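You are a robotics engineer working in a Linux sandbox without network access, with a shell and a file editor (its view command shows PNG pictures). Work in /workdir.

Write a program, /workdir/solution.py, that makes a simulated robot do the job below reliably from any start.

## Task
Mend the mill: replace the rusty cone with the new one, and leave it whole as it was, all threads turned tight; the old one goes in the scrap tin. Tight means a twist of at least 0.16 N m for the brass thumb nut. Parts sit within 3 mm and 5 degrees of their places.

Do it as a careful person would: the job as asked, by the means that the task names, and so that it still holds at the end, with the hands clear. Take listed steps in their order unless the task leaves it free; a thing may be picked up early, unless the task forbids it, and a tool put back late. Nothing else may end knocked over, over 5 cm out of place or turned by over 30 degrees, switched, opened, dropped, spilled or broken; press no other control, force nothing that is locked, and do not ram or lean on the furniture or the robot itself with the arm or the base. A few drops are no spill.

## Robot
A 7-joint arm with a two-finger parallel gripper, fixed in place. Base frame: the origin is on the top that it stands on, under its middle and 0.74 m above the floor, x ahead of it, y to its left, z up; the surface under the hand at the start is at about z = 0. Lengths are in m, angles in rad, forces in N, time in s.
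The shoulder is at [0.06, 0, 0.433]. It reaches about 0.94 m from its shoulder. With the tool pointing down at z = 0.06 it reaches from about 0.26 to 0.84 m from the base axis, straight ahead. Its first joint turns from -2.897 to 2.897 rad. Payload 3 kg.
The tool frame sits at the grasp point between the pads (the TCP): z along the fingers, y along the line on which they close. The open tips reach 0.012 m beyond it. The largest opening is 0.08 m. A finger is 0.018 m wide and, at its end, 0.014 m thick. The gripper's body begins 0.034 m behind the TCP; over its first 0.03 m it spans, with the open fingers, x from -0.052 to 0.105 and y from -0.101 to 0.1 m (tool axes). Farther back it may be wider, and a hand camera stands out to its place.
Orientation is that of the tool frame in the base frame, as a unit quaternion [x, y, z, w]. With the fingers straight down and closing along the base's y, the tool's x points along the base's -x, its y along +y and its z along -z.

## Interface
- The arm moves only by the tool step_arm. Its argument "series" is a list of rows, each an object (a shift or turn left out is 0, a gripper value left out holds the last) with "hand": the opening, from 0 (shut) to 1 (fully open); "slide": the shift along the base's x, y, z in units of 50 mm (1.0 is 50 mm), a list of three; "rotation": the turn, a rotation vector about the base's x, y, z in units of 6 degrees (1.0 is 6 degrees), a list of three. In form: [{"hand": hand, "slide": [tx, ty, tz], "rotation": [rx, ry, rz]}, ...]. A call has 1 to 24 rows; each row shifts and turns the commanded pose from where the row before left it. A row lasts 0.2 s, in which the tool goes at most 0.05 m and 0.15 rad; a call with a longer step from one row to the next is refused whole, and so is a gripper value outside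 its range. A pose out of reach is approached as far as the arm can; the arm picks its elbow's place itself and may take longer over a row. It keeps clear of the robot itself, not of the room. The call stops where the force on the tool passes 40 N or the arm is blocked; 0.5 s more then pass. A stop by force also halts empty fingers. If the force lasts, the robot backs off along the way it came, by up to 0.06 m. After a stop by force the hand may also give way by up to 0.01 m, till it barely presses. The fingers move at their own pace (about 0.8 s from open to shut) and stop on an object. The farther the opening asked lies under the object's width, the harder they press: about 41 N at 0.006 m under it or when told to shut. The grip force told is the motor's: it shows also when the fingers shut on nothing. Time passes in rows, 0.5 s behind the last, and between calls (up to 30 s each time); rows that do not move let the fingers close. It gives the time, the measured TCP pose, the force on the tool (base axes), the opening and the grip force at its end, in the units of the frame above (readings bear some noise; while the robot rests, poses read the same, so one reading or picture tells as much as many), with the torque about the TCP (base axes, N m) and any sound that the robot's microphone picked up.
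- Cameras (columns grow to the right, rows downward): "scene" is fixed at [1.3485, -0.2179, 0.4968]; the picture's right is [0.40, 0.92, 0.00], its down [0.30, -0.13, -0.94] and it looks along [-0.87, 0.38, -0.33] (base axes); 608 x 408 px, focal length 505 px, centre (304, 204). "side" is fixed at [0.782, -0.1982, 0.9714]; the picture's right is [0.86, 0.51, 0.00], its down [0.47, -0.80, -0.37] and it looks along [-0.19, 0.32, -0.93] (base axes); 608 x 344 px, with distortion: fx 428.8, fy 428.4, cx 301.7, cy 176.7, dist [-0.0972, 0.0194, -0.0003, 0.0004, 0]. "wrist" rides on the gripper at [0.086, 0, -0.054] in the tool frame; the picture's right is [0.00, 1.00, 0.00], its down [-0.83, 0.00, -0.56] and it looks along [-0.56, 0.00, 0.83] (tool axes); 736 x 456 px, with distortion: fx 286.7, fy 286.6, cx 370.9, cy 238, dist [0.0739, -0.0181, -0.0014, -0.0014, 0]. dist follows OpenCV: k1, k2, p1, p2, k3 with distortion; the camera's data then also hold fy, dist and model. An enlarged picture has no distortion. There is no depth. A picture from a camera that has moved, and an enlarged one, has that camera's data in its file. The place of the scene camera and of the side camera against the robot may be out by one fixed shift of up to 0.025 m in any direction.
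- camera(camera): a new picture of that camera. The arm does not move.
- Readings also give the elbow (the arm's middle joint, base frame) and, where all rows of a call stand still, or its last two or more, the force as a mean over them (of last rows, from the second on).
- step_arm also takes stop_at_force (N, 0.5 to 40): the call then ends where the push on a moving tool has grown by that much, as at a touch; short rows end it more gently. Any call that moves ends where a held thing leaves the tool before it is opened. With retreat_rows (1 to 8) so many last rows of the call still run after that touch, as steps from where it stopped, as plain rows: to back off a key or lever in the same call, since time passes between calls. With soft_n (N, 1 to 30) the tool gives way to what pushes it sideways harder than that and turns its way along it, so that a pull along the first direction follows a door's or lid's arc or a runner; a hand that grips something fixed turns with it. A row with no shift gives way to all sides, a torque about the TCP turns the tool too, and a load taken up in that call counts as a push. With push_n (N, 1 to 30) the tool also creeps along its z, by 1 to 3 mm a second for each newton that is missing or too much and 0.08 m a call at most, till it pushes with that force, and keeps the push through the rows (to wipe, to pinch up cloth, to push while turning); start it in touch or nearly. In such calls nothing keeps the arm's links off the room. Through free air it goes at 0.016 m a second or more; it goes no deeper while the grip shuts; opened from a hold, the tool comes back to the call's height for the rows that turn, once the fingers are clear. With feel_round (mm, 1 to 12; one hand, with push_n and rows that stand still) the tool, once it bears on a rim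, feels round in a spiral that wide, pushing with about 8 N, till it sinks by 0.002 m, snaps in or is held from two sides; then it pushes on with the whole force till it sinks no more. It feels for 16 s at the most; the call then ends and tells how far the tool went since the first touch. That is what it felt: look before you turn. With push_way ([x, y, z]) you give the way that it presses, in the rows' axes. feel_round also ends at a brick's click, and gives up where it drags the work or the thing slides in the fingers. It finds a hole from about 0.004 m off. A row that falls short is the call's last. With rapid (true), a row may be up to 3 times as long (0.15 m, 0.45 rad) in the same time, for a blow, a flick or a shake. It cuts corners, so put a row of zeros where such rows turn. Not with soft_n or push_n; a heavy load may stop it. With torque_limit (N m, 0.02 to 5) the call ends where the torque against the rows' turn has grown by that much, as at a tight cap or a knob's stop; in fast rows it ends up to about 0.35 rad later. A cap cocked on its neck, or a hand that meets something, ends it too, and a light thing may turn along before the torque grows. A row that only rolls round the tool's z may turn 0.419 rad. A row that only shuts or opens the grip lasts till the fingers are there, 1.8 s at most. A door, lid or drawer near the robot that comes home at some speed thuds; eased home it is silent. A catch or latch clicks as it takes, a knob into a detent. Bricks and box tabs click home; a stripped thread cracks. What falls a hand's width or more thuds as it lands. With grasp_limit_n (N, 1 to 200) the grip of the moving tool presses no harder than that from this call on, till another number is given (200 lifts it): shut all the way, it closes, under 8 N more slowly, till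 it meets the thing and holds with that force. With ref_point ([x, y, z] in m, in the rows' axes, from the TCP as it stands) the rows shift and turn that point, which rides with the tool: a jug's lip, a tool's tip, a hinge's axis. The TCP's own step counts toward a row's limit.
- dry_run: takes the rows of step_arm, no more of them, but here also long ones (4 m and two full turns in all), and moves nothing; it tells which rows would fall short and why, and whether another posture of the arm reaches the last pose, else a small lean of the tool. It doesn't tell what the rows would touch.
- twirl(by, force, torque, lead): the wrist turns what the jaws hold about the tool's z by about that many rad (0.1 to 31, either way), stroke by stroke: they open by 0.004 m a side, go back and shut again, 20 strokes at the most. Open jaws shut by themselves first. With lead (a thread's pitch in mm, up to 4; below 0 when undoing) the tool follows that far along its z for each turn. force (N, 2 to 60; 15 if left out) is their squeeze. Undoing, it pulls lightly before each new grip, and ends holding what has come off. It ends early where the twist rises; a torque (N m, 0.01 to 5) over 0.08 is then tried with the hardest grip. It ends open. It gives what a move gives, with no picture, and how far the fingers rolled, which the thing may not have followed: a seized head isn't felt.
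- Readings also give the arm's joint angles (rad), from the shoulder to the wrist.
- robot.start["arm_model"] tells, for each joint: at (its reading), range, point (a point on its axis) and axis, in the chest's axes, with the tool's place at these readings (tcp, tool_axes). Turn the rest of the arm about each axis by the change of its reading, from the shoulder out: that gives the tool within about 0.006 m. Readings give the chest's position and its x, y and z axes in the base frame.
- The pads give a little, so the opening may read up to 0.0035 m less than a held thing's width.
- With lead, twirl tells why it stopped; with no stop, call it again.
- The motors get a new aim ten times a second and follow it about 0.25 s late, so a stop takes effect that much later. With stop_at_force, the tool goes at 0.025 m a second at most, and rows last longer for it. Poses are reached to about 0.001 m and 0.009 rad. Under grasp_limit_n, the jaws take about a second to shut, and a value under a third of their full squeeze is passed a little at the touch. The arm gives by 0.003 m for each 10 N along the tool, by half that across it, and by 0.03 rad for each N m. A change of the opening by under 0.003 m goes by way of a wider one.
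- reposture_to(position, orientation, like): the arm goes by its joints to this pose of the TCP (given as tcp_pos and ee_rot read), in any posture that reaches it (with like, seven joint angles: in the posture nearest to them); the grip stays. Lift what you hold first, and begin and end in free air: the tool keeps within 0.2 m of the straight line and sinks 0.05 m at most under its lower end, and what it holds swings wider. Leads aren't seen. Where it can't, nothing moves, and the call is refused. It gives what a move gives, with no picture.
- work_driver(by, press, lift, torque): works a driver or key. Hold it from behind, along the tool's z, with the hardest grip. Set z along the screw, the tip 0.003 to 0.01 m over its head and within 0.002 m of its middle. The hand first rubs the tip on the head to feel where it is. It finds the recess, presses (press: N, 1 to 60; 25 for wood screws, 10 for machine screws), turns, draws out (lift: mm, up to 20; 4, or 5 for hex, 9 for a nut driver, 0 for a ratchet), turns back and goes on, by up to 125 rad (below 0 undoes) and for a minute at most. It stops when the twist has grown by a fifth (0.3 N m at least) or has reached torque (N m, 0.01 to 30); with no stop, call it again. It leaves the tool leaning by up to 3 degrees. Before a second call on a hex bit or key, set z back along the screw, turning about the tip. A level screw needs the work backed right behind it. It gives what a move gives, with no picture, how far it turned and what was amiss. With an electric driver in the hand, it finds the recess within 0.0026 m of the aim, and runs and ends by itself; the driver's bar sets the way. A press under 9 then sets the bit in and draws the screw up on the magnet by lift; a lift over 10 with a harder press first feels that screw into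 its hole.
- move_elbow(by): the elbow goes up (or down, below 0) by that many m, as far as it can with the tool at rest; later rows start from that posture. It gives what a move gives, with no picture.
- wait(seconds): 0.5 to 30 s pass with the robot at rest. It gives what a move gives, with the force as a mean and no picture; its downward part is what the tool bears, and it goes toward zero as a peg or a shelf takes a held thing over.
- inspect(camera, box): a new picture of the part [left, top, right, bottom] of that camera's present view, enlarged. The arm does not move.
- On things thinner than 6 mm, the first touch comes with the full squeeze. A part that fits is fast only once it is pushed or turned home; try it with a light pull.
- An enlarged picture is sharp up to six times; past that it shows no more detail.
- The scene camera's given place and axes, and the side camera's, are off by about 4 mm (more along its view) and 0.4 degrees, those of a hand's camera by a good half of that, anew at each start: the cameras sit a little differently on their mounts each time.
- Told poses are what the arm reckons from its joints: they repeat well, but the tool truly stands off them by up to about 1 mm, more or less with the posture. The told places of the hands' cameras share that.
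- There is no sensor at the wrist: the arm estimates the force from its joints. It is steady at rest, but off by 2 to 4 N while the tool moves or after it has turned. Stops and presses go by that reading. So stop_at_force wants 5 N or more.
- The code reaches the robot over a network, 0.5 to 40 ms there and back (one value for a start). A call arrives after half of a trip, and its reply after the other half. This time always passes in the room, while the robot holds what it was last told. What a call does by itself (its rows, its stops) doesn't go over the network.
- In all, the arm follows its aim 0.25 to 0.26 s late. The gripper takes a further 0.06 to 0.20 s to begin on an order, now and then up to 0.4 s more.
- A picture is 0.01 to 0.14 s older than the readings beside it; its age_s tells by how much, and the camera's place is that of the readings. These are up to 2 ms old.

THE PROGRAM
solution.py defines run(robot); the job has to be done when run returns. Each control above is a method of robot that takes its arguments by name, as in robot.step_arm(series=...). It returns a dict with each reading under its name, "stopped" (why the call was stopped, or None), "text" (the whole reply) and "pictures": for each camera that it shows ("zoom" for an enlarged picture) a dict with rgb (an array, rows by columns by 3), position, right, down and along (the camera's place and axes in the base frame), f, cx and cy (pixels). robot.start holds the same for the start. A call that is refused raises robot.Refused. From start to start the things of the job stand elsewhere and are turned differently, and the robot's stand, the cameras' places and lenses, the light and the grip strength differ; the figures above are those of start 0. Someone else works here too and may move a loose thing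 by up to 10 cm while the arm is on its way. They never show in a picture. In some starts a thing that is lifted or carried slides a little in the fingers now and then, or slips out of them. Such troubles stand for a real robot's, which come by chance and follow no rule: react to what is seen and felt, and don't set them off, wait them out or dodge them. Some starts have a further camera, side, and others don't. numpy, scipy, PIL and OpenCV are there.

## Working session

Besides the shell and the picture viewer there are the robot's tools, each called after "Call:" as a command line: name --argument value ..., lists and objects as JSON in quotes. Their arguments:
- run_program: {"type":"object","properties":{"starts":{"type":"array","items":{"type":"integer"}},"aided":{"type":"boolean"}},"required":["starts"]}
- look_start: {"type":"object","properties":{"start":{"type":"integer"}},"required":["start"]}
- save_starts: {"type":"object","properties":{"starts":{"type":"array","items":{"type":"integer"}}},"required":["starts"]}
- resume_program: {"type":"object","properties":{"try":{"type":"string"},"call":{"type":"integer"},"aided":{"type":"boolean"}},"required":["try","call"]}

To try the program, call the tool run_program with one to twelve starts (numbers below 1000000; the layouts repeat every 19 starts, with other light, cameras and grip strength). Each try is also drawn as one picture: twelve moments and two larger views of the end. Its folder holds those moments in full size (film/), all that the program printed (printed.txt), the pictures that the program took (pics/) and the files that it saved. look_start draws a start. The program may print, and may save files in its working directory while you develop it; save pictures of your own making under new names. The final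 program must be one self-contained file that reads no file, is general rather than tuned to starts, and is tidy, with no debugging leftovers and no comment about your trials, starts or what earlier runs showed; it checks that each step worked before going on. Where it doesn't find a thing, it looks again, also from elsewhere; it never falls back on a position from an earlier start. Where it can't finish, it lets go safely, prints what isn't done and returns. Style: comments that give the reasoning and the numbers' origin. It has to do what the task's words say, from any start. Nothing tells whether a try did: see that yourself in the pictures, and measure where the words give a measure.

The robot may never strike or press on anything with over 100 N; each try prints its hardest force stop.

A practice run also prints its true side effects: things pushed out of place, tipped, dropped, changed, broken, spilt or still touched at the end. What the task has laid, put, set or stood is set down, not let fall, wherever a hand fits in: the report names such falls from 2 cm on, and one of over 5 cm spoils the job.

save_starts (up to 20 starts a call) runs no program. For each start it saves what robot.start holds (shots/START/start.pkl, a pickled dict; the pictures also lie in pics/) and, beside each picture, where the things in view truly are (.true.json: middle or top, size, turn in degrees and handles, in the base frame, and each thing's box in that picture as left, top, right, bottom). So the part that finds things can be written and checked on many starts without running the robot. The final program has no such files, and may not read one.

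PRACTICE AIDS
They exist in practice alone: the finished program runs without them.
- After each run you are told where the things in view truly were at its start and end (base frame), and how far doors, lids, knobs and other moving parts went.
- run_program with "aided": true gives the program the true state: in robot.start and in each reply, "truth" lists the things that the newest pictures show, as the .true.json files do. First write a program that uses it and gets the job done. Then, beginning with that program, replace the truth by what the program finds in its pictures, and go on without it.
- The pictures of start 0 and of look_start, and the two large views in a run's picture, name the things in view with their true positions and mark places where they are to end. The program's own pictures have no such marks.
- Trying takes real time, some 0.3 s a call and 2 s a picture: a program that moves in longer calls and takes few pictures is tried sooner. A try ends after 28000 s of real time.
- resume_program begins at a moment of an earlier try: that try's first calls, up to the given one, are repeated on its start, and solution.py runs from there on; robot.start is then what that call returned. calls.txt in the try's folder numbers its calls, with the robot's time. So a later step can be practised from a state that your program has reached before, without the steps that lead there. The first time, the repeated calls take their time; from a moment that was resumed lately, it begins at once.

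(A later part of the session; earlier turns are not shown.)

View /workdir/m.png

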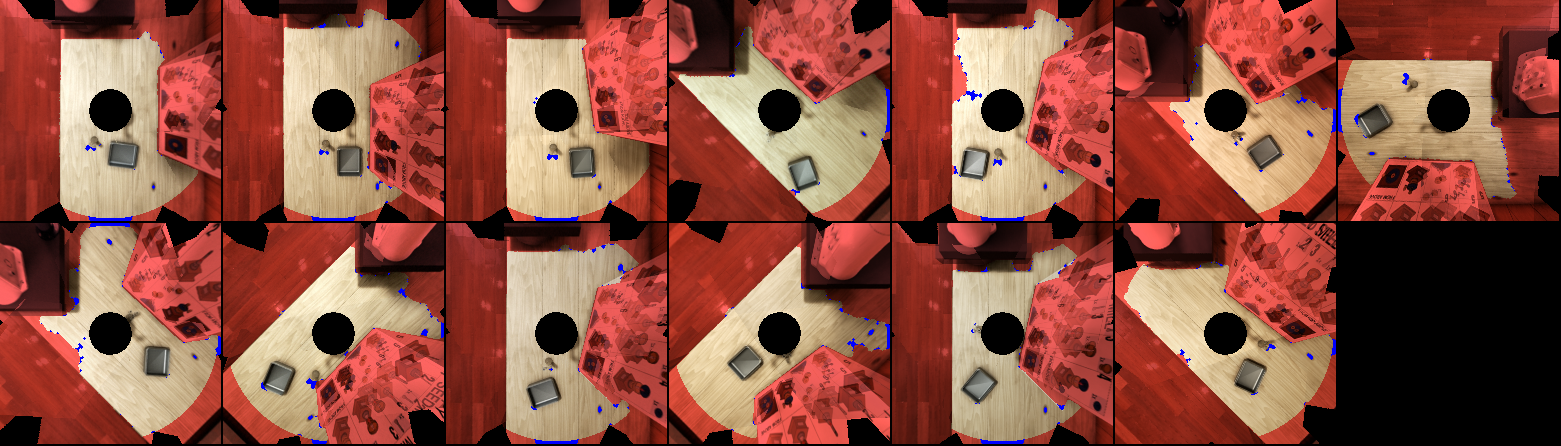

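```bash
cd /workdir && cat src/a_head.py src/b_arm.py src/c_picture.py
```

```text
import cv2
import numpy as np
from scipy import ndimage
from scipy.optimize import least_squares
from scipy.spatial.transform import Rotation

UP = np.array([0.0, 0.0, 1.0])
deg = np.radians


class Trouble(Exception):
    """A step could not be done; the text says which."""


class Dropped(Trouble):
    """The held part has left the fingers."""


def say(*words):
    print(*words, flush=True)


def wrap(angle, period=2 * np.pi):
    return (angle + period / 2) % period - period / 2


def heading(angle):
    return np.array([np.cos(angle), np.sin(angle), 0.0])


def at(xy, z):
    return np.array([xy[0], xy[1], z], float)


def turn(vector):
    return cv2.Rodrigues(np.asarray(vector, float))[0]


def turn_of(matrix):
    return Rotation.from_matrix(matrix).as_rotvec()


def hand_axes(yaw, lean=0.0):
    """Tool axes: fingers down, the camera looking along `yaw`; a lean above 0 raises the camera's side."""
    return turn([0, 0, yaw]) @ turn([0, lean, 0]) @ np.diag([-1.0, 1.0, -1.0])


# ---------------------------------------------------------------------------------------------
# The arm
# ---------------------------------------------------------------------------------------------

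class Kinematics:
    """The arm's own model, used to judge reach and to keep the elbow up."""

    def __init__(self, start):
        model = start["arm_model"]
        origin, axes = np.array(start["chest position"]), np.array(start["chest axes"]).T
        self.zero = np.array(model["at"])
        self.low, self.high = np.array(model["range"]).T
        self.points = origin + np.array(model["point"]) @ axes.T
        self.axes = np.array(model["axis"]) @ axes.T
        self.axes /= np.linalg.norm(self.axes, axis=1)[:, None]
        self.tcp = origin + axes @ model["tcp"]
        self.tool = axes @ np.array(model["tool_axes"]).T
        self.shoulder = self.points[0]

    def bearing(self, p):
        return np.arctan2(p[1] - self.shoulder[1], p[0] - self.shoulder[0])

    def forward(self, q):
        """TCP, tool axes, and each joint's point and axis at the joint angles q."""
        R, t, points, axes = np.eye(3), np.zeros(3), [], []
        for point, axis, angle in zip(self.points, self.axes, q - self.zero):
            points.append(R @ point + t)
            axes.append(R @ axis)
            step = turn(axis * angle)
            t = t + R @ (point - step @ point)
            R = R @ step
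        return R @ self.tcp + t, R @ self.tool, np.array(points), np.array(axes)

    def posture(self, p, yaw, lean=0.0):
        """Elbow-up joint angles for a pose, or None. `yaw` counts whole turns: the last joint follows it."""
        goal, bearing = hand_axes(yaw, lean), self.bearing(p)
        roll = bearing - yaw
        q = np.array([bearing, 0.3, 0.0, 2.1, -lean * np.sin(roll), 0.7 + 0.7 * lean * np.cos(roll), roll])
        stiff = np.array([1.0, 1.0, 0.15, 1.0, 0.7, 1.0, 1.0])      # the third joint swings the elbow out
        for _ in range(40):
            tcp, axes, points, joints = self.forward(q)
            error = np.r_[p - tcp, 0.3 * cv2.Rodrigues(goal @ axes.T)[0].ravel()]
            if np.abs(error).max() < 3e-4:
                return q if self.margin(q) > 0.1 else None
            J = np.vstack([np.cross(joints, tcp - points).T, 0.3 * joints.T]) * stiff
            step = stiff * (J.T @ np.linalg.solve(J @ J.T + 2e-4 * np.eye(6), error))
            q = q + step * min(1.0, 0.4 / np.abs(step).max())
        return None

    def margin(self, q):
        """Least distance of a joint from its stop; an almost straight elbow (0.5 rad) counts as one."""
        return min((q - self.low).min(), (self.high - q).min(), q[3] - 0.5)


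class Arm:
    """Moves to absolute poses. The robot takes shifts of its commanded pose, so that is tracked here."""

    def __init__(self, robot):
        self.robot, self.kin = robot, Kinematics(robot.start)
        self.holding = None
        self.read(robot.start)
        self.sync()

    def read(self, reply):
        self.reply = reply
        self.p = np.array(reply["tcp_pos"])
        self.R = Rotation.from_quat(reply["ee_rot"]).as_matrix()
        self.q = np.array(reply["joint angles"])
        self.gap = reply["finger_gap"]
        self.force = np.array(reply.get("mean force", reply["ft_force"]))
        return reply

    def sync(self):
        """Take the measured pose for the commanded one, as the robot does after a stop."""
        self.aim, self.aim_R = self.p.copy(), self.R
        guess = self.q[0] + self.q[2] * np.cos(self.q[1]) - self.q[6]
        self.yaw = guess + wrap(np.arctan2(-self.R[0, 1], self.R[1, 1]) - guess)
        self.lean = np.arctan2(self.R[2, 0], -self.R[2, 2])

    def send(self, poses, **options):
        """Run through the poses (place, axes), a row each. True if the last one was reached."""
        rows = []
        for p, R in poses:
            rows.append({"slide": ((p - self.aim) / 0.05).tolist(),
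                         "rotation": (turn_of(R @ self.aim_R.T) / deg(6)).tolist()})
            self.aim, self.aim_R = p, R
        stopped = False
        for first in range(0, len(rows), 24):
            reply = self.read(self.robot.step_arm(series=rows[first:first + 24], **options))
            stopped = bool(reply["stopped"]) or "out of reach" in reply["text"]
            if stopped:
                break
        off = np.linalg.norm(self.p - self.aim) > 0.004 or np.linalg.norm(turn_of(self.R @ self.aim_R.T)) > 0.04
        if stopped or off:
            self.sync()
        self.check_hold()
        return not (stopped or off)

    def check_hold(self):
        # The thinnest thing held is the hopper's rim, which reads 4 mm.
        if self.holding and (self.gap < 0.002 or "left the tool" in (self.reply["stopped"] or "")):
            name, self.holding = self.holding, None
            raise Dropped(name)

    def line(self, p, yaw=None, lean=None, speed=0.15, eased=True, **options):
        """One straight move; eased moves start and end gently. True if it arrived."""
        p = np.array(p, float)
        start, end = np.r_[self.aim, self.yaw, self.lean], np.r_[p, self.yaw, self.lean]
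        end[3:] = [old if new is None else new for old, new in zip(end[3:], (yaw, lean))]
        way = end - start
        # A row lasts 0.2 s and may turn 0.15 rad; an eased move peaks at pi / 2 of its mean pace.
        rows = max(np.linalg.norm(way[:3]) / min(0.2 * speed, 0.03), np.linalg.norm(way[3:]) / 0.085, 1)
        share = np.linspace(0, 1, int(np.ceil(rows)) + 1)[1:]
        if eased:
            share = (1 - np.cos(np.pi * share)) / 2
        steps = start + share[:, None] * way
        self.yaw, self.lean = end[3:]
        return self.send([(s[:3], hand_axes(s[3], s[4])) for s in steps], **options)

    def move(self, p, yaw=None, lean=None, speed=0.15):
        """A straight move through free air, which has to arrive."""
        yaw, lean = self.yaw if yaw is None else yaw, self.lean if lean is None else lean
        for _ in range(3):
            if self.line(p, yaw, lean, speed):
                return
            if "force" in (self.reply["stopped"] or ""):
                raise Trouble("the hand met something on its way")
            if self.p[2] > 0.24:
                self.raise_elbow(0.0)
        raise Trouble("the arm cannot reach %s" % np.round(p, 3))

    def raise_elbow(self, slack=0.6):
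        """The arm lets its elbow wander near joint stops; bring it back up, the hand staying in place."""
        q = self.kin.posture(self.aim, self.yaw, self.lean)
        if q is None or np.abs(q - self.q).max() <= slack:
            return
        yaw, lean, aim = self.yaw, self.lean, self.aim
        try:
            self.read(self.robot.reposture_to(position=aim.tolist(), like=q.tolist(),
                                              orientation=Rotation.from_matrix(hand_axes(yaw, lean)).as_quat().tolist()))
        except self.robot.Refused:
            return
        self.sync()
        self.check_hold()
        self.line(aim, yaw, lean)

    def settle(self, p, tolerance=0.0004):
        """Friction leaves the TCP up to 1 mm off its aim; nudge it till it is near enough sideways."""
        p = np.array(p, float)
        for _ in range(5):
            error = p - self.p
            if np.linalg.norm(error[:2]) < tolerance and abs(error[2]) < 0.001:
                break
            self.aim = p - 0.6 * error
            self.send([(p, self.aim_R)])

    def touch(self, z, force=5.0, speed=0.005):
        """Down to z or to a touch; True at a touch. At 5 mm/s the 0.25 s lag of a stop costs about 1 mm."""
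        return not self.line(at(self.aim, z), speed=speed, eased=False, stop_at_force=force)

    def roll(self, angle, rise=0.0, pace=0.4, **options):
        """Turn the upright hand about its own axis, in rows of `pace` rad."""
        share = np.linspace(0, 1, int(np.ceil(abs(angle) / pace)) + 1)[1:]
        poses = [(self.aim + UP * rise * s, turn(UP * angle * s) @ self.aim_R) for s in share]
        self.yaw += angle
        return self.send(poses, **options)

    def fingers(self, gap, squeeze=200):
        self.holding = None
        self.read(self.robot.step_arm(series=[{"hand": float(np.clip(gap / 0.08, 0, 1))}], grasp_limit_n=squeeze))
        return self.gap


# ---------------------------------------------------------------------------------------------
# Pictures
# ---------------------------------------------------------------------------------------------

class Picture:
    """A picture with its camera's data."""

    def __init__(self, data):
        self.rgb = np.asarray(data["rgb"])[:, :, :3].astype(np.float32)
        self.position = np.array(data["position"], float)
        self.axes = np.array([data["right"], data["down"], data["along"]], float).T
        self.focal = np.array([data["f"], data.get("fy", data["f"])], float)
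        self.centre = np.array([data["cx"], data["cy"]], float)
        self.dist = np.array(data.get("dist", np.zeros(5)), float)
        self.size = np.array(self.rgb.shape[1::-1])
        self.told, self.blurs = (self.position, self.axes), {0: self.rgb}

    def correct(self, error):
        """Put the camera off its told pose by a shift and a turn in its own axes."""
        position, axes = self.told
        self.position, self.axes = position + axes @ error[:3], axes @ turn(error[3:])
        return self

    def blurred(self, width):
        if width not in self.blurs:
            self.blurs[width] = cv2.GaussianBlur(self.rgb, (0, 0), width)
        return self.blurs[width]

    def pixel(self, points):
        """Where points of the room show; far outside the picture for those the lens can't see."""
        local = (np.asarray(points, float) - self.position) @ self.axes
        depth = np.maximum(local[..., 2], 1e-6)
        x, y = np.clip(local[..., 0] / depth, -9, 9), np.clip(local[..., 1] / depth, -9, 9)
        k1, k2, p1, p2, k3 = self.dist
        r2 = x * x + y * y
        k = 1 + r2 * (k1 + r2 * (k2 + r2 * k3))
        bent = np.stack([x * k + 2 * p1 * x * y + p2 * (r2 + 2 * x * x),
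                         y * k + 2 * p2 * x * y + p1 * (r2 + 2 * y * y)], -1)
        return np.where((r2 < 2.5)[..., None], bent * self.focal + self.centre, -1e4)

    def sample(self, points, blur=0):
        """Colours at points of the room (rows x columns x 3); NaN where the picture doesn't show them."""
        pixel = self.pixel(points).astype(np.float32)
        return cv2.remap(self.blurred(blur), pixel[..., 0], pixel[..., 1], cv2.INTER_LINEAR, borderValue=(np.nan,) * 3)

    def blank(self, points):
        """Forget the part of the picture that the convex body spanned by `points` hides."""
        pixel = self.pixel(points)
        pixel = pixel[pixel[:, 0] > -1e4]
        if len(pixel) > 2:
            cv2.fillConvexPoly(self.rgb, cv2.convexHull(np.round(pixel).astype(np.int32)), (np.nan,) * 3)
        self.blurs = {0: self.rgb}


def ring(centre, radius, count=24):
    angle = np.arange(count) * 2 * np.pi / count
    return np.asarray(centre) + radius * np.stack([np.cos(angle), np.sin(angle), 0 * angle], -1)


def grid(centre, reach, step, z=0.0):
    """Level square of points round `centre`; the first index runs along x."""
    line = np.arange(-round(reach / step), round(reach / step) + 1) * step
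    return np.stack(np.broadcast_arrays(centre[0] + line[:, None], centre[1] + line, z), -1)
```

```bash
cd /workdir && cat src/d_fit.py src/e_parts.py
```

```text
# ---------------------------------------------------------------------------------------------
# Fitting a part's edges to a picture
# ---------------------------------------------------------------------------------------------

# What tells an edge's inside from its outside, as weights of red, green and blue. ANY takes each change.
BLUE, BRASS, DARK, LIGHT, ANY = (-0.7, 0, 0.7), (0.7, 0, -0.7), (-0.58,) * 3, (0.58,) * 3, (0, 0, 0)


class Edges:
    """Points along edges of a part, in its own frame (origin under its middle, z along its axis)."""

    def __init__(self, points, outward, cue, side):
        self.points, self.outward, self.cue, self.side = points, outward, cue, side

    @classmethod
    def circle(cls, z, radius, cue, side=0, count=48):
        """`side` 1 is an edge that shows where the wall faces the camera, -1 where it faces away."""
        outward = ring(np.zeros(3), 1.0, count)
        return cls(outward * radius + UP * z, outward, np.tile(cue, (count, 1)), np.full(count, side))

    @classmethod
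    def line(cls, start, end, cue, side=0, count=10):
        """The part's inside lies to the left of the way from start to end."""
        outward = np.cross(np.subtract(end, start), UP)
        outward = np.tile(outward / np.linalg.norm(outward), (count, 1))
        return cls(np.linspace(start, end, count), outward, np.tile(cue, (count, 1)), np.full(count, side))

    def fields(self):
        return self.points, self.outward, self.cue, self.side

    def __add__(self, other):
        return Edges(*map(np.concatenate, zip(self.fields(), other.fields())))

    def __getitem__(self, chosen):
        return Edges(*(field[chosen] for field in self.fields()))

    def seen(self, picture, foot, axes):
        """Those that show in the picture with the part at that pose, and their outward normals in it."""
        points, outward = foot + self.points @ axes.T, self.outward @ axes.T
        pixel = picture.pixel(points)
        along = picture.pixel(points + 1e-4 * np.cross(axes[:, 2], outward)) - pixel
        normal = along[:, ::-1] * [1, -1] / (np.linalg.norm(along, axis=1)[:, None] + 1e-9)
        normal *= np.sign(np.sum(normal * (picture.pixel(points + 1e-4 * outward) - pixel), 1))[:, None]
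        shown = np.isfinite(picture.sample(points[None])[0, :, 0])
        shown &= self.side * np.sum(outward * (picture.position - points), 1) >= 0
        return self[shown], normal[shown]


def contrast(rgb, pixel, normal, cue):
    """Change of colour across an edge at these pixels, in grey levels over 3 px."""
    def colour(where):
        where = where.astype(np.float32)
        return cv2.remap(rgb, where[..., 0], where[..., 1], cv2.INTER_LINEAR, borderValue=(np.nan,) * 3)
    step = np.nan_to_num(colour(pixel - 1.5 * normal) - colour(pixel + 1.5 * normal))
    return np.where(cue.any(-1), np.sum(step * cue, -1), np.linalg.norm(step, axis=-1))


def trace(picture, points, normal, cue, reach):
    """The pixel of the strongest edge within `reach` px across each point, and whether it is a real one."""
    offsets = np.arange(-reach, reach + 0.1, 0.5)
    pixel = picture.pixel(points)
    profile = contrast(picture.blurred(1.0), pixel + offsets[:, None, None] * normal, normal, cue)
    best = np.clip(profile.argmax(0), 1, len(offsets) - 2)
    before, peak, after = (profile[best + shift, np.arange(len(points))] for shift in (-1, 0, 1))
    real = (peak > 7) & (peak >= before) & (peak >= after)      # grain stays under 7 grey levels
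    between = 0.25 * (after - before) / np.maximum(2 * peak - before - after, 1e-6)
    return pixel + (offsets[best] + np.clip(between, -0.5, 0.5))[:, None] * normal, real


def fit(picture, edges, pose, spans):
    """Fit pose(x) = (foot, axes) to the picture: x is searched over +-spans, then refined.

    Gives x and the share of the edge points that lie on an edge of the picture.
    """
    x = np.zeros(len(spans))
    shown, normal = edges.seen(picture, *pose(x))
    if len(normal) < 12:
        return x, 0.0

    def pixel(x):
        foot, axes = pose(x)
        return picture.pixel(foot + shown.points @ axes.T)

    # Over a few millimetres each pixel moves in step with x, so one slope serves the whole search.
    # Its steps move the edges by 3 px, the width over which `contrast` responds.
    slope = np.array([(pixel(move) - pixel(-move)) / 2e-4 for move in 1e-4 * np.eye(len(x))])
    steps = 3 / (np.percentile(np.abs(np.sum(slope * normal, 2)), 90, axis=1) + 1e-9)
    counts = np.minimum(np.round(spans / steps), 40).astype(int)
    trials = (np.indices(2 * counts + 1).reshape(len(x), -1).T - counts) * spans / np.maximum(counts, 1)
    start, scores = pixel(x), []
    for batch in np.array_split(trials, len(trials) // 4000 + 1):
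        across = contrast(picture.blurred(1.6), start + np.tensordot(batch, slope, 1), normal, shown.cue)
        scores.append(np.clip(across, -10, 25).mean(1))
    x = trials[np.concatenate(scores).argmax()]

    for reach in (5, 3, 2.5):
        foot, axes = pose(x)
        shown, normal = edges.seen(picture, foot, axes)
        if len(normal) < 12:
            return x, 0.0
        found, real = trace(picture, foot + shown.points @ axes.T, normal, shown.cue, reach)

        def misses(x):
            return np.where(real, np.sum((pixel(x) - found) * normal, 1), 0)

        x = least_squares(lambda y: np.r_[misses(y), 0.1 * (y - x) / steps], x, loss="cauchy", x_scale=steps).x
    return x, np.mean(real & (np.abs(misses(x)) < 2))


def sightings(pictures, edges, centre, reach, yaws=(0.0,), step=0.002, z=0.0, cap=50):
    """How well a level part fits at each place round `centre`: gives the places, their scores and yaws.

    The score is the mean contrast of its edges, in all pictures that show most of them, as a share of `cap`.
    """
    border = int(np.ceil(np.abs(edges.points[:, :2]).max() * 1.5 / step)) + 2
    places = grid(centre, reach, step, z)
    size = len(places)
    total, views = np.zeros((len(yaws), size, size), np.float32), np.zeros((len(yaws), size, size), np.float32)
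    for picture in pictures:
        # Seen from straight above at an edge's own height, moving the part only shifts that edge.
        layers = {height: picture.sample(grid(centre, (size // 2 + border) * step, step, z + height), 0.7)
                  for height in set(edges.points[:, 2])}
        toward = (picture.position - places).astype(np.float32)
        for index, yaw in enumerate(yaws):
            axes, score, count = turn(UP * yaw), 0, 0
            for point, outward, cue, side in zip(edges.points @ axes.T, edges.outward @ axes.T, edges.cue, edges.side):
                (i, j), (k, m) = np.round(point[:2] / step + [-outward[:2], outward[:2]]).astype(int) + border
                layer = layers[min(layers, key=lambda height: abs(height - point[2]))]
                change = layer[i:i + size, j:j + size] - layer[k:k + size, m:m + size]
                change = change @ cue.astype(np.float32) if cue.any() else np.linalg.norm(change, axis=-1)
                shown = np.isfinite(change)
                if side:
                    shown &= side * (toward @ outward.astype(np.float32)) > 0
                score, count = score + np.where(shown, np.clip(change / cap, -0.5, 1), 0), count + shown
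            enough = count >= 0.6 * np.sum(1 - np.abs(edges.side) / 2)
            total[index] += np.where(enough, score / np.maximum(count, 1), 0)
            views[index] += enough
    scores = total / (views + 0.1)
    return places, scores.max(0), np.asarray(yaws)[scores.argmax(0)]


def peaks(places, scores, yaws, least, count=4):
    """The best separate sightings, as (place, yaw), best first."""
    tops = np.argwhere((scores == ndimage.maximum_filter(scores, 9)) & (scores > least))
    return [(places[i, j], yaws[i, j]) for i, j in sorted(tops, key=lambda top: -scores[tuple(top)])[:count]]


# ---------------------------------------------------------------------------------------------
# The mill's parts. Sizes and heights (m) were measured on the mill; they are the make's, not a place's.
# ---------------------------------------------------------------------------------------------

SPINDLE_TOP = 0.185
PITCH = 0.00125         # the spindle's thread is an M8


def wall(radius, low, high, cue, count=48):
    """A cylinder's outline: the near half of its lower edge and the far half of its upper edge."""
    return Edges.circle(low, radius, cue, 1, count) + Edges.circle(high, radius, cue, -1, count)


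def frame(half_x, half_y, z, cue, side=0, share=0.7, count=6):
    """A rectangle's sides, without the corners."""
    corners = np.array([[1, -1, 1], [1, 1, 1], [-1, 1, 1], [-1, -1, 1]]) * [half_x, half_y, z]
    sides = [Edges.line(a + (b - a) * (1 - share) / 2, b - (b - a) * (1 - share) / 2, cue, side, count)
             for a, b in zip(corners, np.roll(corners, -1, 0))]
    return sum(sides[1:], sides[0])


def bar(start, end, half, low, high, cue):
    """The outline of a flat bar along x."""
    sides = [Edges.line((a, y, z), (b, y, z), cue, side, 12)
             for a, b, y in ((start, end, -half), (end, start, half)) for z, side in ((low, 1), (high, -1))]
    return sum(sides[1:], sides[0])


NUT_TOP = Edges.circle(0.0153, 0.01455, BRASS, -1) + Edges.circle(0.016, 0.00415, DARK, 0, 24)
NUT_EDGES = NUT_TOP + Edges.circle(0.003, 0.01455, BRASS, 1)
CRANK_ARM = bar(0.021, 0.05, 0.0065, 0.0005, 0.0045, DARK)
CRANK_HUB = wall(0.015, 0.001, 0.0148, DARK)
LID_EDGES = wall(0.046, 0.007, 0.008, BLUE, 72)
HOPPER_EDGES = wall(0.044, 0.032, 0.047, BRASS, 72)
CONE_BORE = Edges.circle(0.09, 0.0044, DARK, 0, 32)
CONE_SQUARE = frame(0.0058, 0.0058, 0.09, ANY, count=8)
TIN_EDGES = frame(0.063, 0.053, 0.004, BLUE, 1) + frame(0.066, 0.056, 0.03, BLUE, -1)


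class Part:
    """A part, where it is now, and how it is held.

    seat: height of its foot in the mill.  grip: the TCP in its own frame.  width: the opening read there.
    opening: of the fingers round it.  solids: upright cylinders (x, radius, height) that contain it.
    turns: how many of its yaws look alike (0 if it is round).  lean: of the hand that holds it.
    """

    def __init__(self, name, seat, grip, width, opening, solids, edges, turns=0, lean=0.0):
        self.name, self.seat, self.grip, self.width, self.opening = name, seat, np.array(grip), width, opening
        self.solids, self.edges, self.turns, self.lean = solids, edges, turns, lean
        self.foot, self.yaw = None, 0.0

    def cylinders(self, foot=None, yaw=None):
        """Its solids as (x, y, radius, top), where it is or at another pose."""
        foot, yaw = (self.foot, self.yaw) if foot is None else (foot, yaw)
        return [(*(foot + x * heading(yaw))[:2], radius, foot[2] + height) for x, radius, height in self.solids]

    def outline(self, foot, yaw):
        return np.vstack([ring((x, y, z), radius, 12) for x, y, radius, top in self.cylinders(foot, yaw)
                          for z in (foot[2], top)])

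    def tcp(self, foot, yaw):
        return foot + turn(UP * yaw) @ self.grip


def make_parts():
    # The finger tips reach 0.012 m past the TCP: each grip keeps them 1.5 mm or more off what lies below.
    # The hopper is wider than the hand opens. Its rim is pinched, with a lean that keeps the palm off the spindle.
    cone = dict(seat=0.083, grip=(0, 0, 0.088), width=0.013, opening=0.03, solids=[(0, 0.018, 0.09)], turns=4)
    return (Part("nut", 0.174, (0, 0, 0.014), 0.029, 0.045, [(0, 0.015, 0.016)], NUT_EDGES),
            Part("crank", 0.157, (0, 0, 0.014), 0.029, 0.045, [(0, 0.015, 0.016), (0.035, 0.01, 0.005), (0.07, 0.012, 0.04)],
                 CRANK_HUB + CRANK_ARM, turns=1),
            Part("lid", 0.134, (0, 0, 0.025), 0.029, 0.048, [(0, 0.046, 0.009), (0, 0.016, 0.023)], LID_EDGES),
            Part("hopper", 0.093, (0, -0.0425, 0.0475), 0.004, 0.016, [(0, 0.044, 0.047)], HOPPER_EDGES, lean=deg(45)),
            Part("rusty cone", edges=CONE_BORE + CONE_SQUARE, **cone),
            Part("new cone", edges=CONE_BORE + CONE_SQUARE, **cone),
            Part("tin", 0.0, (0, 0, 0), 0.0, 0.0, [(-0.012, 0.075, 0.03), (0.012, 0.075, 0.03)], TIN_EDGES, turns=2))
```

```bash
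cd /workdir && cat src/f_eyes.py src/g_table.py
```

```text
# ---------------------------------------------------------------------------------------------
# The wrist camera
# ---------------------------------------------------------------------------------------------

def level(foot, yaw):
    """Pose of a level part, shifted by x[0], x[1] and turned by x[2] if that is given."""
    return lambda x: (foot + [x[0], x[1], 0], turn(UP * (yaw + sum(x[2:]))))


class Eyes:
    """Pictures of the wrist camera, corrected for the way it truly sits on its mount."""

    def __init__(self, robot, arm):
        self.robot, self.arm = robot, arm
        self.error = np.zeros(6)        # shift and turn of the camera, in its own axes
        self.lens = Picture(robot.camera(camera="wrist")["pictures"]["wrist"])
        self.mount = arm.R.T @ (self.lens.position - arm.p), arm.R.T @ self.lens.axes

    def develop(self, data):
        """The picture with its camera's place corrected, and without the fingers."""
        arm, picture = self.arm, Picture(data)
        picture.correct(self.error)
        for side in (-1, 1):
            # Pad and finger tip, then the finger's upper part, which stands 0.012 m farther out.
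            for layers in (((0.012, 0.0, 0.014), (-0.009, 0.0, 0.015)), ((-0.009, 0.002, 0.016), (-0.04, 0.006, 0.03))):
                corners = [(x, side * (arm.gap / 2 + y), z) for z, *span in layers for y in span for x in (-0.01, 0.01)]
                picture.blank(arm.p + np.array(corners) @ arm.R.T)
        return picture

    def look(self):
        return self.develop(self.robot.camera(camera="wrist")["pictures"]["wrist"])

    def zoom(self, points, margin):
        """An enlarged picture of the points and `margin` metres round them."""
        lens = self.lens
        lens.position, lens.axes = self.arm.p + self.arm.R @ self.mount[0], self.arm.R @ self.mount[1]
        pixel = np.clip(lens.pixel(points), 0, lens.size)
        margin = margin * lens.focal[0] / np.linalg.norm(np.mean(points, 0) - lens.position)
        # Up to five times: more only stretches the edges that the fits look for.
        half = lens.size / 2 * np.clip(np.max((np.ptp(pixel, axis=0) + 2 * margin) / lens.size), 0.2, 1)
        middle = np.clip((pixel.min(0) + pixel.max(0)) / 2, half, lens.size - half)
        box = [int(round(side)) for side in np.r_[middle - half, middle + half]]
        return self.develop(self.robot.inspect(camera="wrist", box=box)["pictures"]["zoom"])

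    def calibrate(self, views, nut, lid):
        """Find the camera's error and the mill's axis from views of the nut and the lid.

        As the hand turns about the mill, a camera error turns with it and the mill does not.
        """
        found = []
        for picture in views:
            shift, share = fit(picture, LID_EDGES, lambda x: (lid + x, np.eye(3)), [0.008, 0.008, 0.0])
            nudge, nut_share = fit(picture, NUT_TOP, level(nut + shift, 0), [0.003, 0.003])
            for index, edges, foot, good in ((0, LID_EDGES, lid + shift, share > 0.45),
                                             (1, NUT_TOP, nut + shift + at(nudge, 0), nut_share > 0.45)):
                if good:
                    shown, normal = edges.seen(picture, foot, np.eye(3))
                    pixel, real = trace(picture, foot + shown.points, normal, shown.cue, 3)
                    found.append((picture, index, shown.points[real], normal[real], pixel[real]))
        if min(sum(index == kind for _, index, *_ in found) for kind in (0, 1)) < len(views) - 1:
            return None

        def misses(x):
            feet = lid + at(x[6:8], 0), nut + at(x[8:10], 0)
            return np.concatenate([np.sum((picture.correct(x[:6]).pixel(feet[index] + points) - pixel) * normal, 1)
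                                   for picture, index, points, normal, pixel in found])

        # The mount is out by some 3 mm and 0.25 degrees; the mill's place is left free.
        spread, x, weights = np.array([0.003] * 3 + [deg(0.25)] * 3 + [0.05] * 4), np.zeros(10), 1.0
        for _ in range(4):
            x = least_squares(lambda y: np.r_[0.4 * weights * misses(y), y / spread], x, x_scale=1e-3).x
            weights = 1 / np.sqrt(1 + misses(x) ** 2)
        if np.median(np.abs(misses(x))) > 1.0:
            return None
        self.error = x[:6]
        return nut[:2] + x[8:10]

    def check(self, part, foot, yaw, span=0.008):
        """Enlarge a level part near that pose; gives its foot, its yaw and the share of its edges found."""
        picture = self.zoom(part.outline(foot, yaw) if part.turns != 4 else ring(foot + UP * 0.09, 0.009), span + 0.004)
        if part.turns == 4:
            # The round bore gives the place. Only then is the square's turn searched.
            x, share = fit(picture, CONE_BORE, level(foot, 0), [span, span])
            foot = foot + at(x, 0)
            return foot, best_yaw([picture], CONE_SQUARE, foot, np.pi / 2), share
        x, share = fit(picture, part.edges, level(foot, yaw), [span, span] + [0.12] * bool(part.turns))
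        return foot + at(x, 0), yaw + sum(x[2:]), share


def best_yaw(pictures, edges, foot, period=2 * np.pi):
    """The turn about its foot at which a part's edges fit the pictures best."""
    yaws, scores = np.arange(0, period, deg(1)), []
    for yaw in yaws:
        axes, score = turn(UP * yaw), 0.0
        for picture in pictures:
            shown, normal = edges.seen(picture, foot, axes)
            if len(normal):
                across = contrast(picture.blurred(1.6), picture.pixel(foot + shown.points @ axes.T)[None], normal, shown.cue)
                score += np.sum(np.clip(across, -10, 40))
        scores.append(score)
    return yaws[ndimage.gaussian_filter1d(scores, 1.5, mode="wrap").argmax()]


# ---------------------------------------------------------------------------------------------
# The table: where it is bare, and where the hand has room
# ---------------------------------------------------------------------------------------------

TALL = 0.28         # what isn't table or a known part counts as being as tall as the leaflet

# The hand as balls (x, y, z, radius) in the tool frame: palm, box, camera with its bracket, wrist.
HAND = np.array([(0, y, z, 0.022) for y in np.linspace(-0.08, 0.08, 7) for z in (-0.055, -0.09)]
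                + [(-0.04, 0, -0.066, 0.022), (0.094, 0, -0.071, 0.022), (0.06, 0, -0.1, 0.02),
                   (0, 0, -0.17, 0.09), (0, 0, -0.26, 0.09)])


def tint(rgb):
    """Red against blue and against green. The terms in green undo the camera's paling of bright things."""
    log, green = np.log(rgb + 8), rgb[..., 1] - 200
    return np.stack([log[..., 0] - log[..., 2] + 0.0027 * green, log[..., 0] - log[..., 1] + 0.001 * green], -1)


class Table:
    STEP, REACH = 0.005, 0.55

    def __init__(self, mill, pictures):
        """Map the bare wood round the mill from pictures in which the mill itself is blanked."""
        self.mill, self.cells = mill, grid(mill, self.REACH, self.STEP)
        self.distance = np.linalg.norm(self.cells - mill, axis=-1)
        wood, seen = 0, 0
        for picture in pictures:
            tints = tint(picture.sample(self.cells, 1.0))
            shown = np.isfinite(tints[..., 0])
            # Most of what lies round the mill is table. Paper and tin are colder than it, the floor is redder.
            off = tints - np.median(tints[shown & (self.distance < 0.22)], axis=0)
            wood, seen = wood + np.all((off > [-0.07, -0.04]) & (off < [0.11, 0.055]), -1), seen + shown
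        self.bare = ((seen > 0) & (wood >= 0.6 * seen)) | (self.distance < 0.112)
        # Close the specks of grain, then drop the scraps that the leaflet's print leaves.
        self.bare = self.shrunk(self.grown(self.bare, 0.005), 0.005) & (self.distance < self.REACH - 0.01)
        labels = ndimage.label(self.shrunk(self.bare, 0.02))[0]
        self.bare &= self.grown(labels == labels[len(labels) // 2, len(labels) // 2], 0.025)
        self.top = self.shrunk(self.grown(self.bare, 0.075), 0.075)      # with the things that stand on it
        self.update([])

    def grown(self, mask, by):
        return ndimage.distance_transform_edt(~mask) * self.STEP <= by + 1e-9

    def shrunk(self, mask, by):
        return ~self.grown(~mask, by)

    def signed(self, mask):
        return (ndimage.distance_transform_edt(mask) - ndimage.distance_transform_edt(~mask)) * self.STEP

    def update(self, parts):
        """These parts are known by name from now on, so they are taken out of the map."""
        for x, y, radius, _ in [solid for part in parts for solid in part.cylinders()]:
            self.bare |= (np.linalg.norm(self.cells - [x, y, 0], axis=-1) < radius + 0.02) & self.top
        self.room = self.signed(self.bare)
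        self.air = self.signed(self.shrunk(self.grown(self.bare, 0.025), 0.025))    # knots and shadows are flat

    def lookup(self, field, points):
        index = np.round((np.asarray(points)[..., :2] - self.cells[0, 0, :2]) / self.STEP).astype(int)
        index = np.clip(index, 0, len(field) - 1)
        return field[index[..., 0], index[..., 1]]

    def cylinders(self, parts):
        """What stands on the table: the mill's plate, box and spindle, and the parts."""
        mill = [(*self.mill[:2], radius, top) for radius, top in ((0.106, 0.012), (0.086, 0.082), (0.005, SPINDLE_TOP))]
        return np.array(mill + [solid for part in parts if part.foot is not None for solid in part.cylinders()])

    def clearance(self, tcps, yaw, lean, opening, parts):
        """Least distance of the hand from all that stands on the table, for each of these places of the TCP."""
        fingers = [(0, side * (opening / 2 + y), z, 0.011) for side in (-1, 1) for y, z in ((0.005, 0.002), (0.016, -0.022))]
        balls = np.vstack([HAND, fingers])
        centres, radius = np.asarray(tcps)[..., None, :] + balls[:, :3] @ hand_axes(yaw, lean).T, balls[:, 3]
        gaps = np.hypot(np.maximum(self.lookup(self.air, centres), 0), np.maximum(centres[..., 2] - TALL, 0))
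        gaps = np.where(gaps > 0, gaps, self.lookup(self.air, centres))
        for x, y, width, top in self.cylinders(parts):
            beside, above = np.linalg.norm(centres[..., :2] - [x, y], axis=-1) - width, centres[..., 2] - top
            outside = np.hypot(np.maximum(beside, 0), np.maximum(above, 0))
            gaps = np.minimum(gaps, outside + np.minimum(np.maximum(beside, above), 0))
        return (gaps - radius).min(-1)

    def standing_room(self, part, feet, yaw, parts):
        """Least distance of the part, standing at each of these places, from the wood's end and other things."""
        gaps = []
        for along, radius, _ in part.solids:
            centres = feet + along * heading(yaw)
            gaps.append(self.lookup(self.room, centres) - radius)
            gaps += [np.linalg.norm(centres[..., :2] - [x, y], axis=-1) - width - radius
                     for x, y, width, _ in self.cylinders(parts)]
        return np.min(gaps, 0)
```

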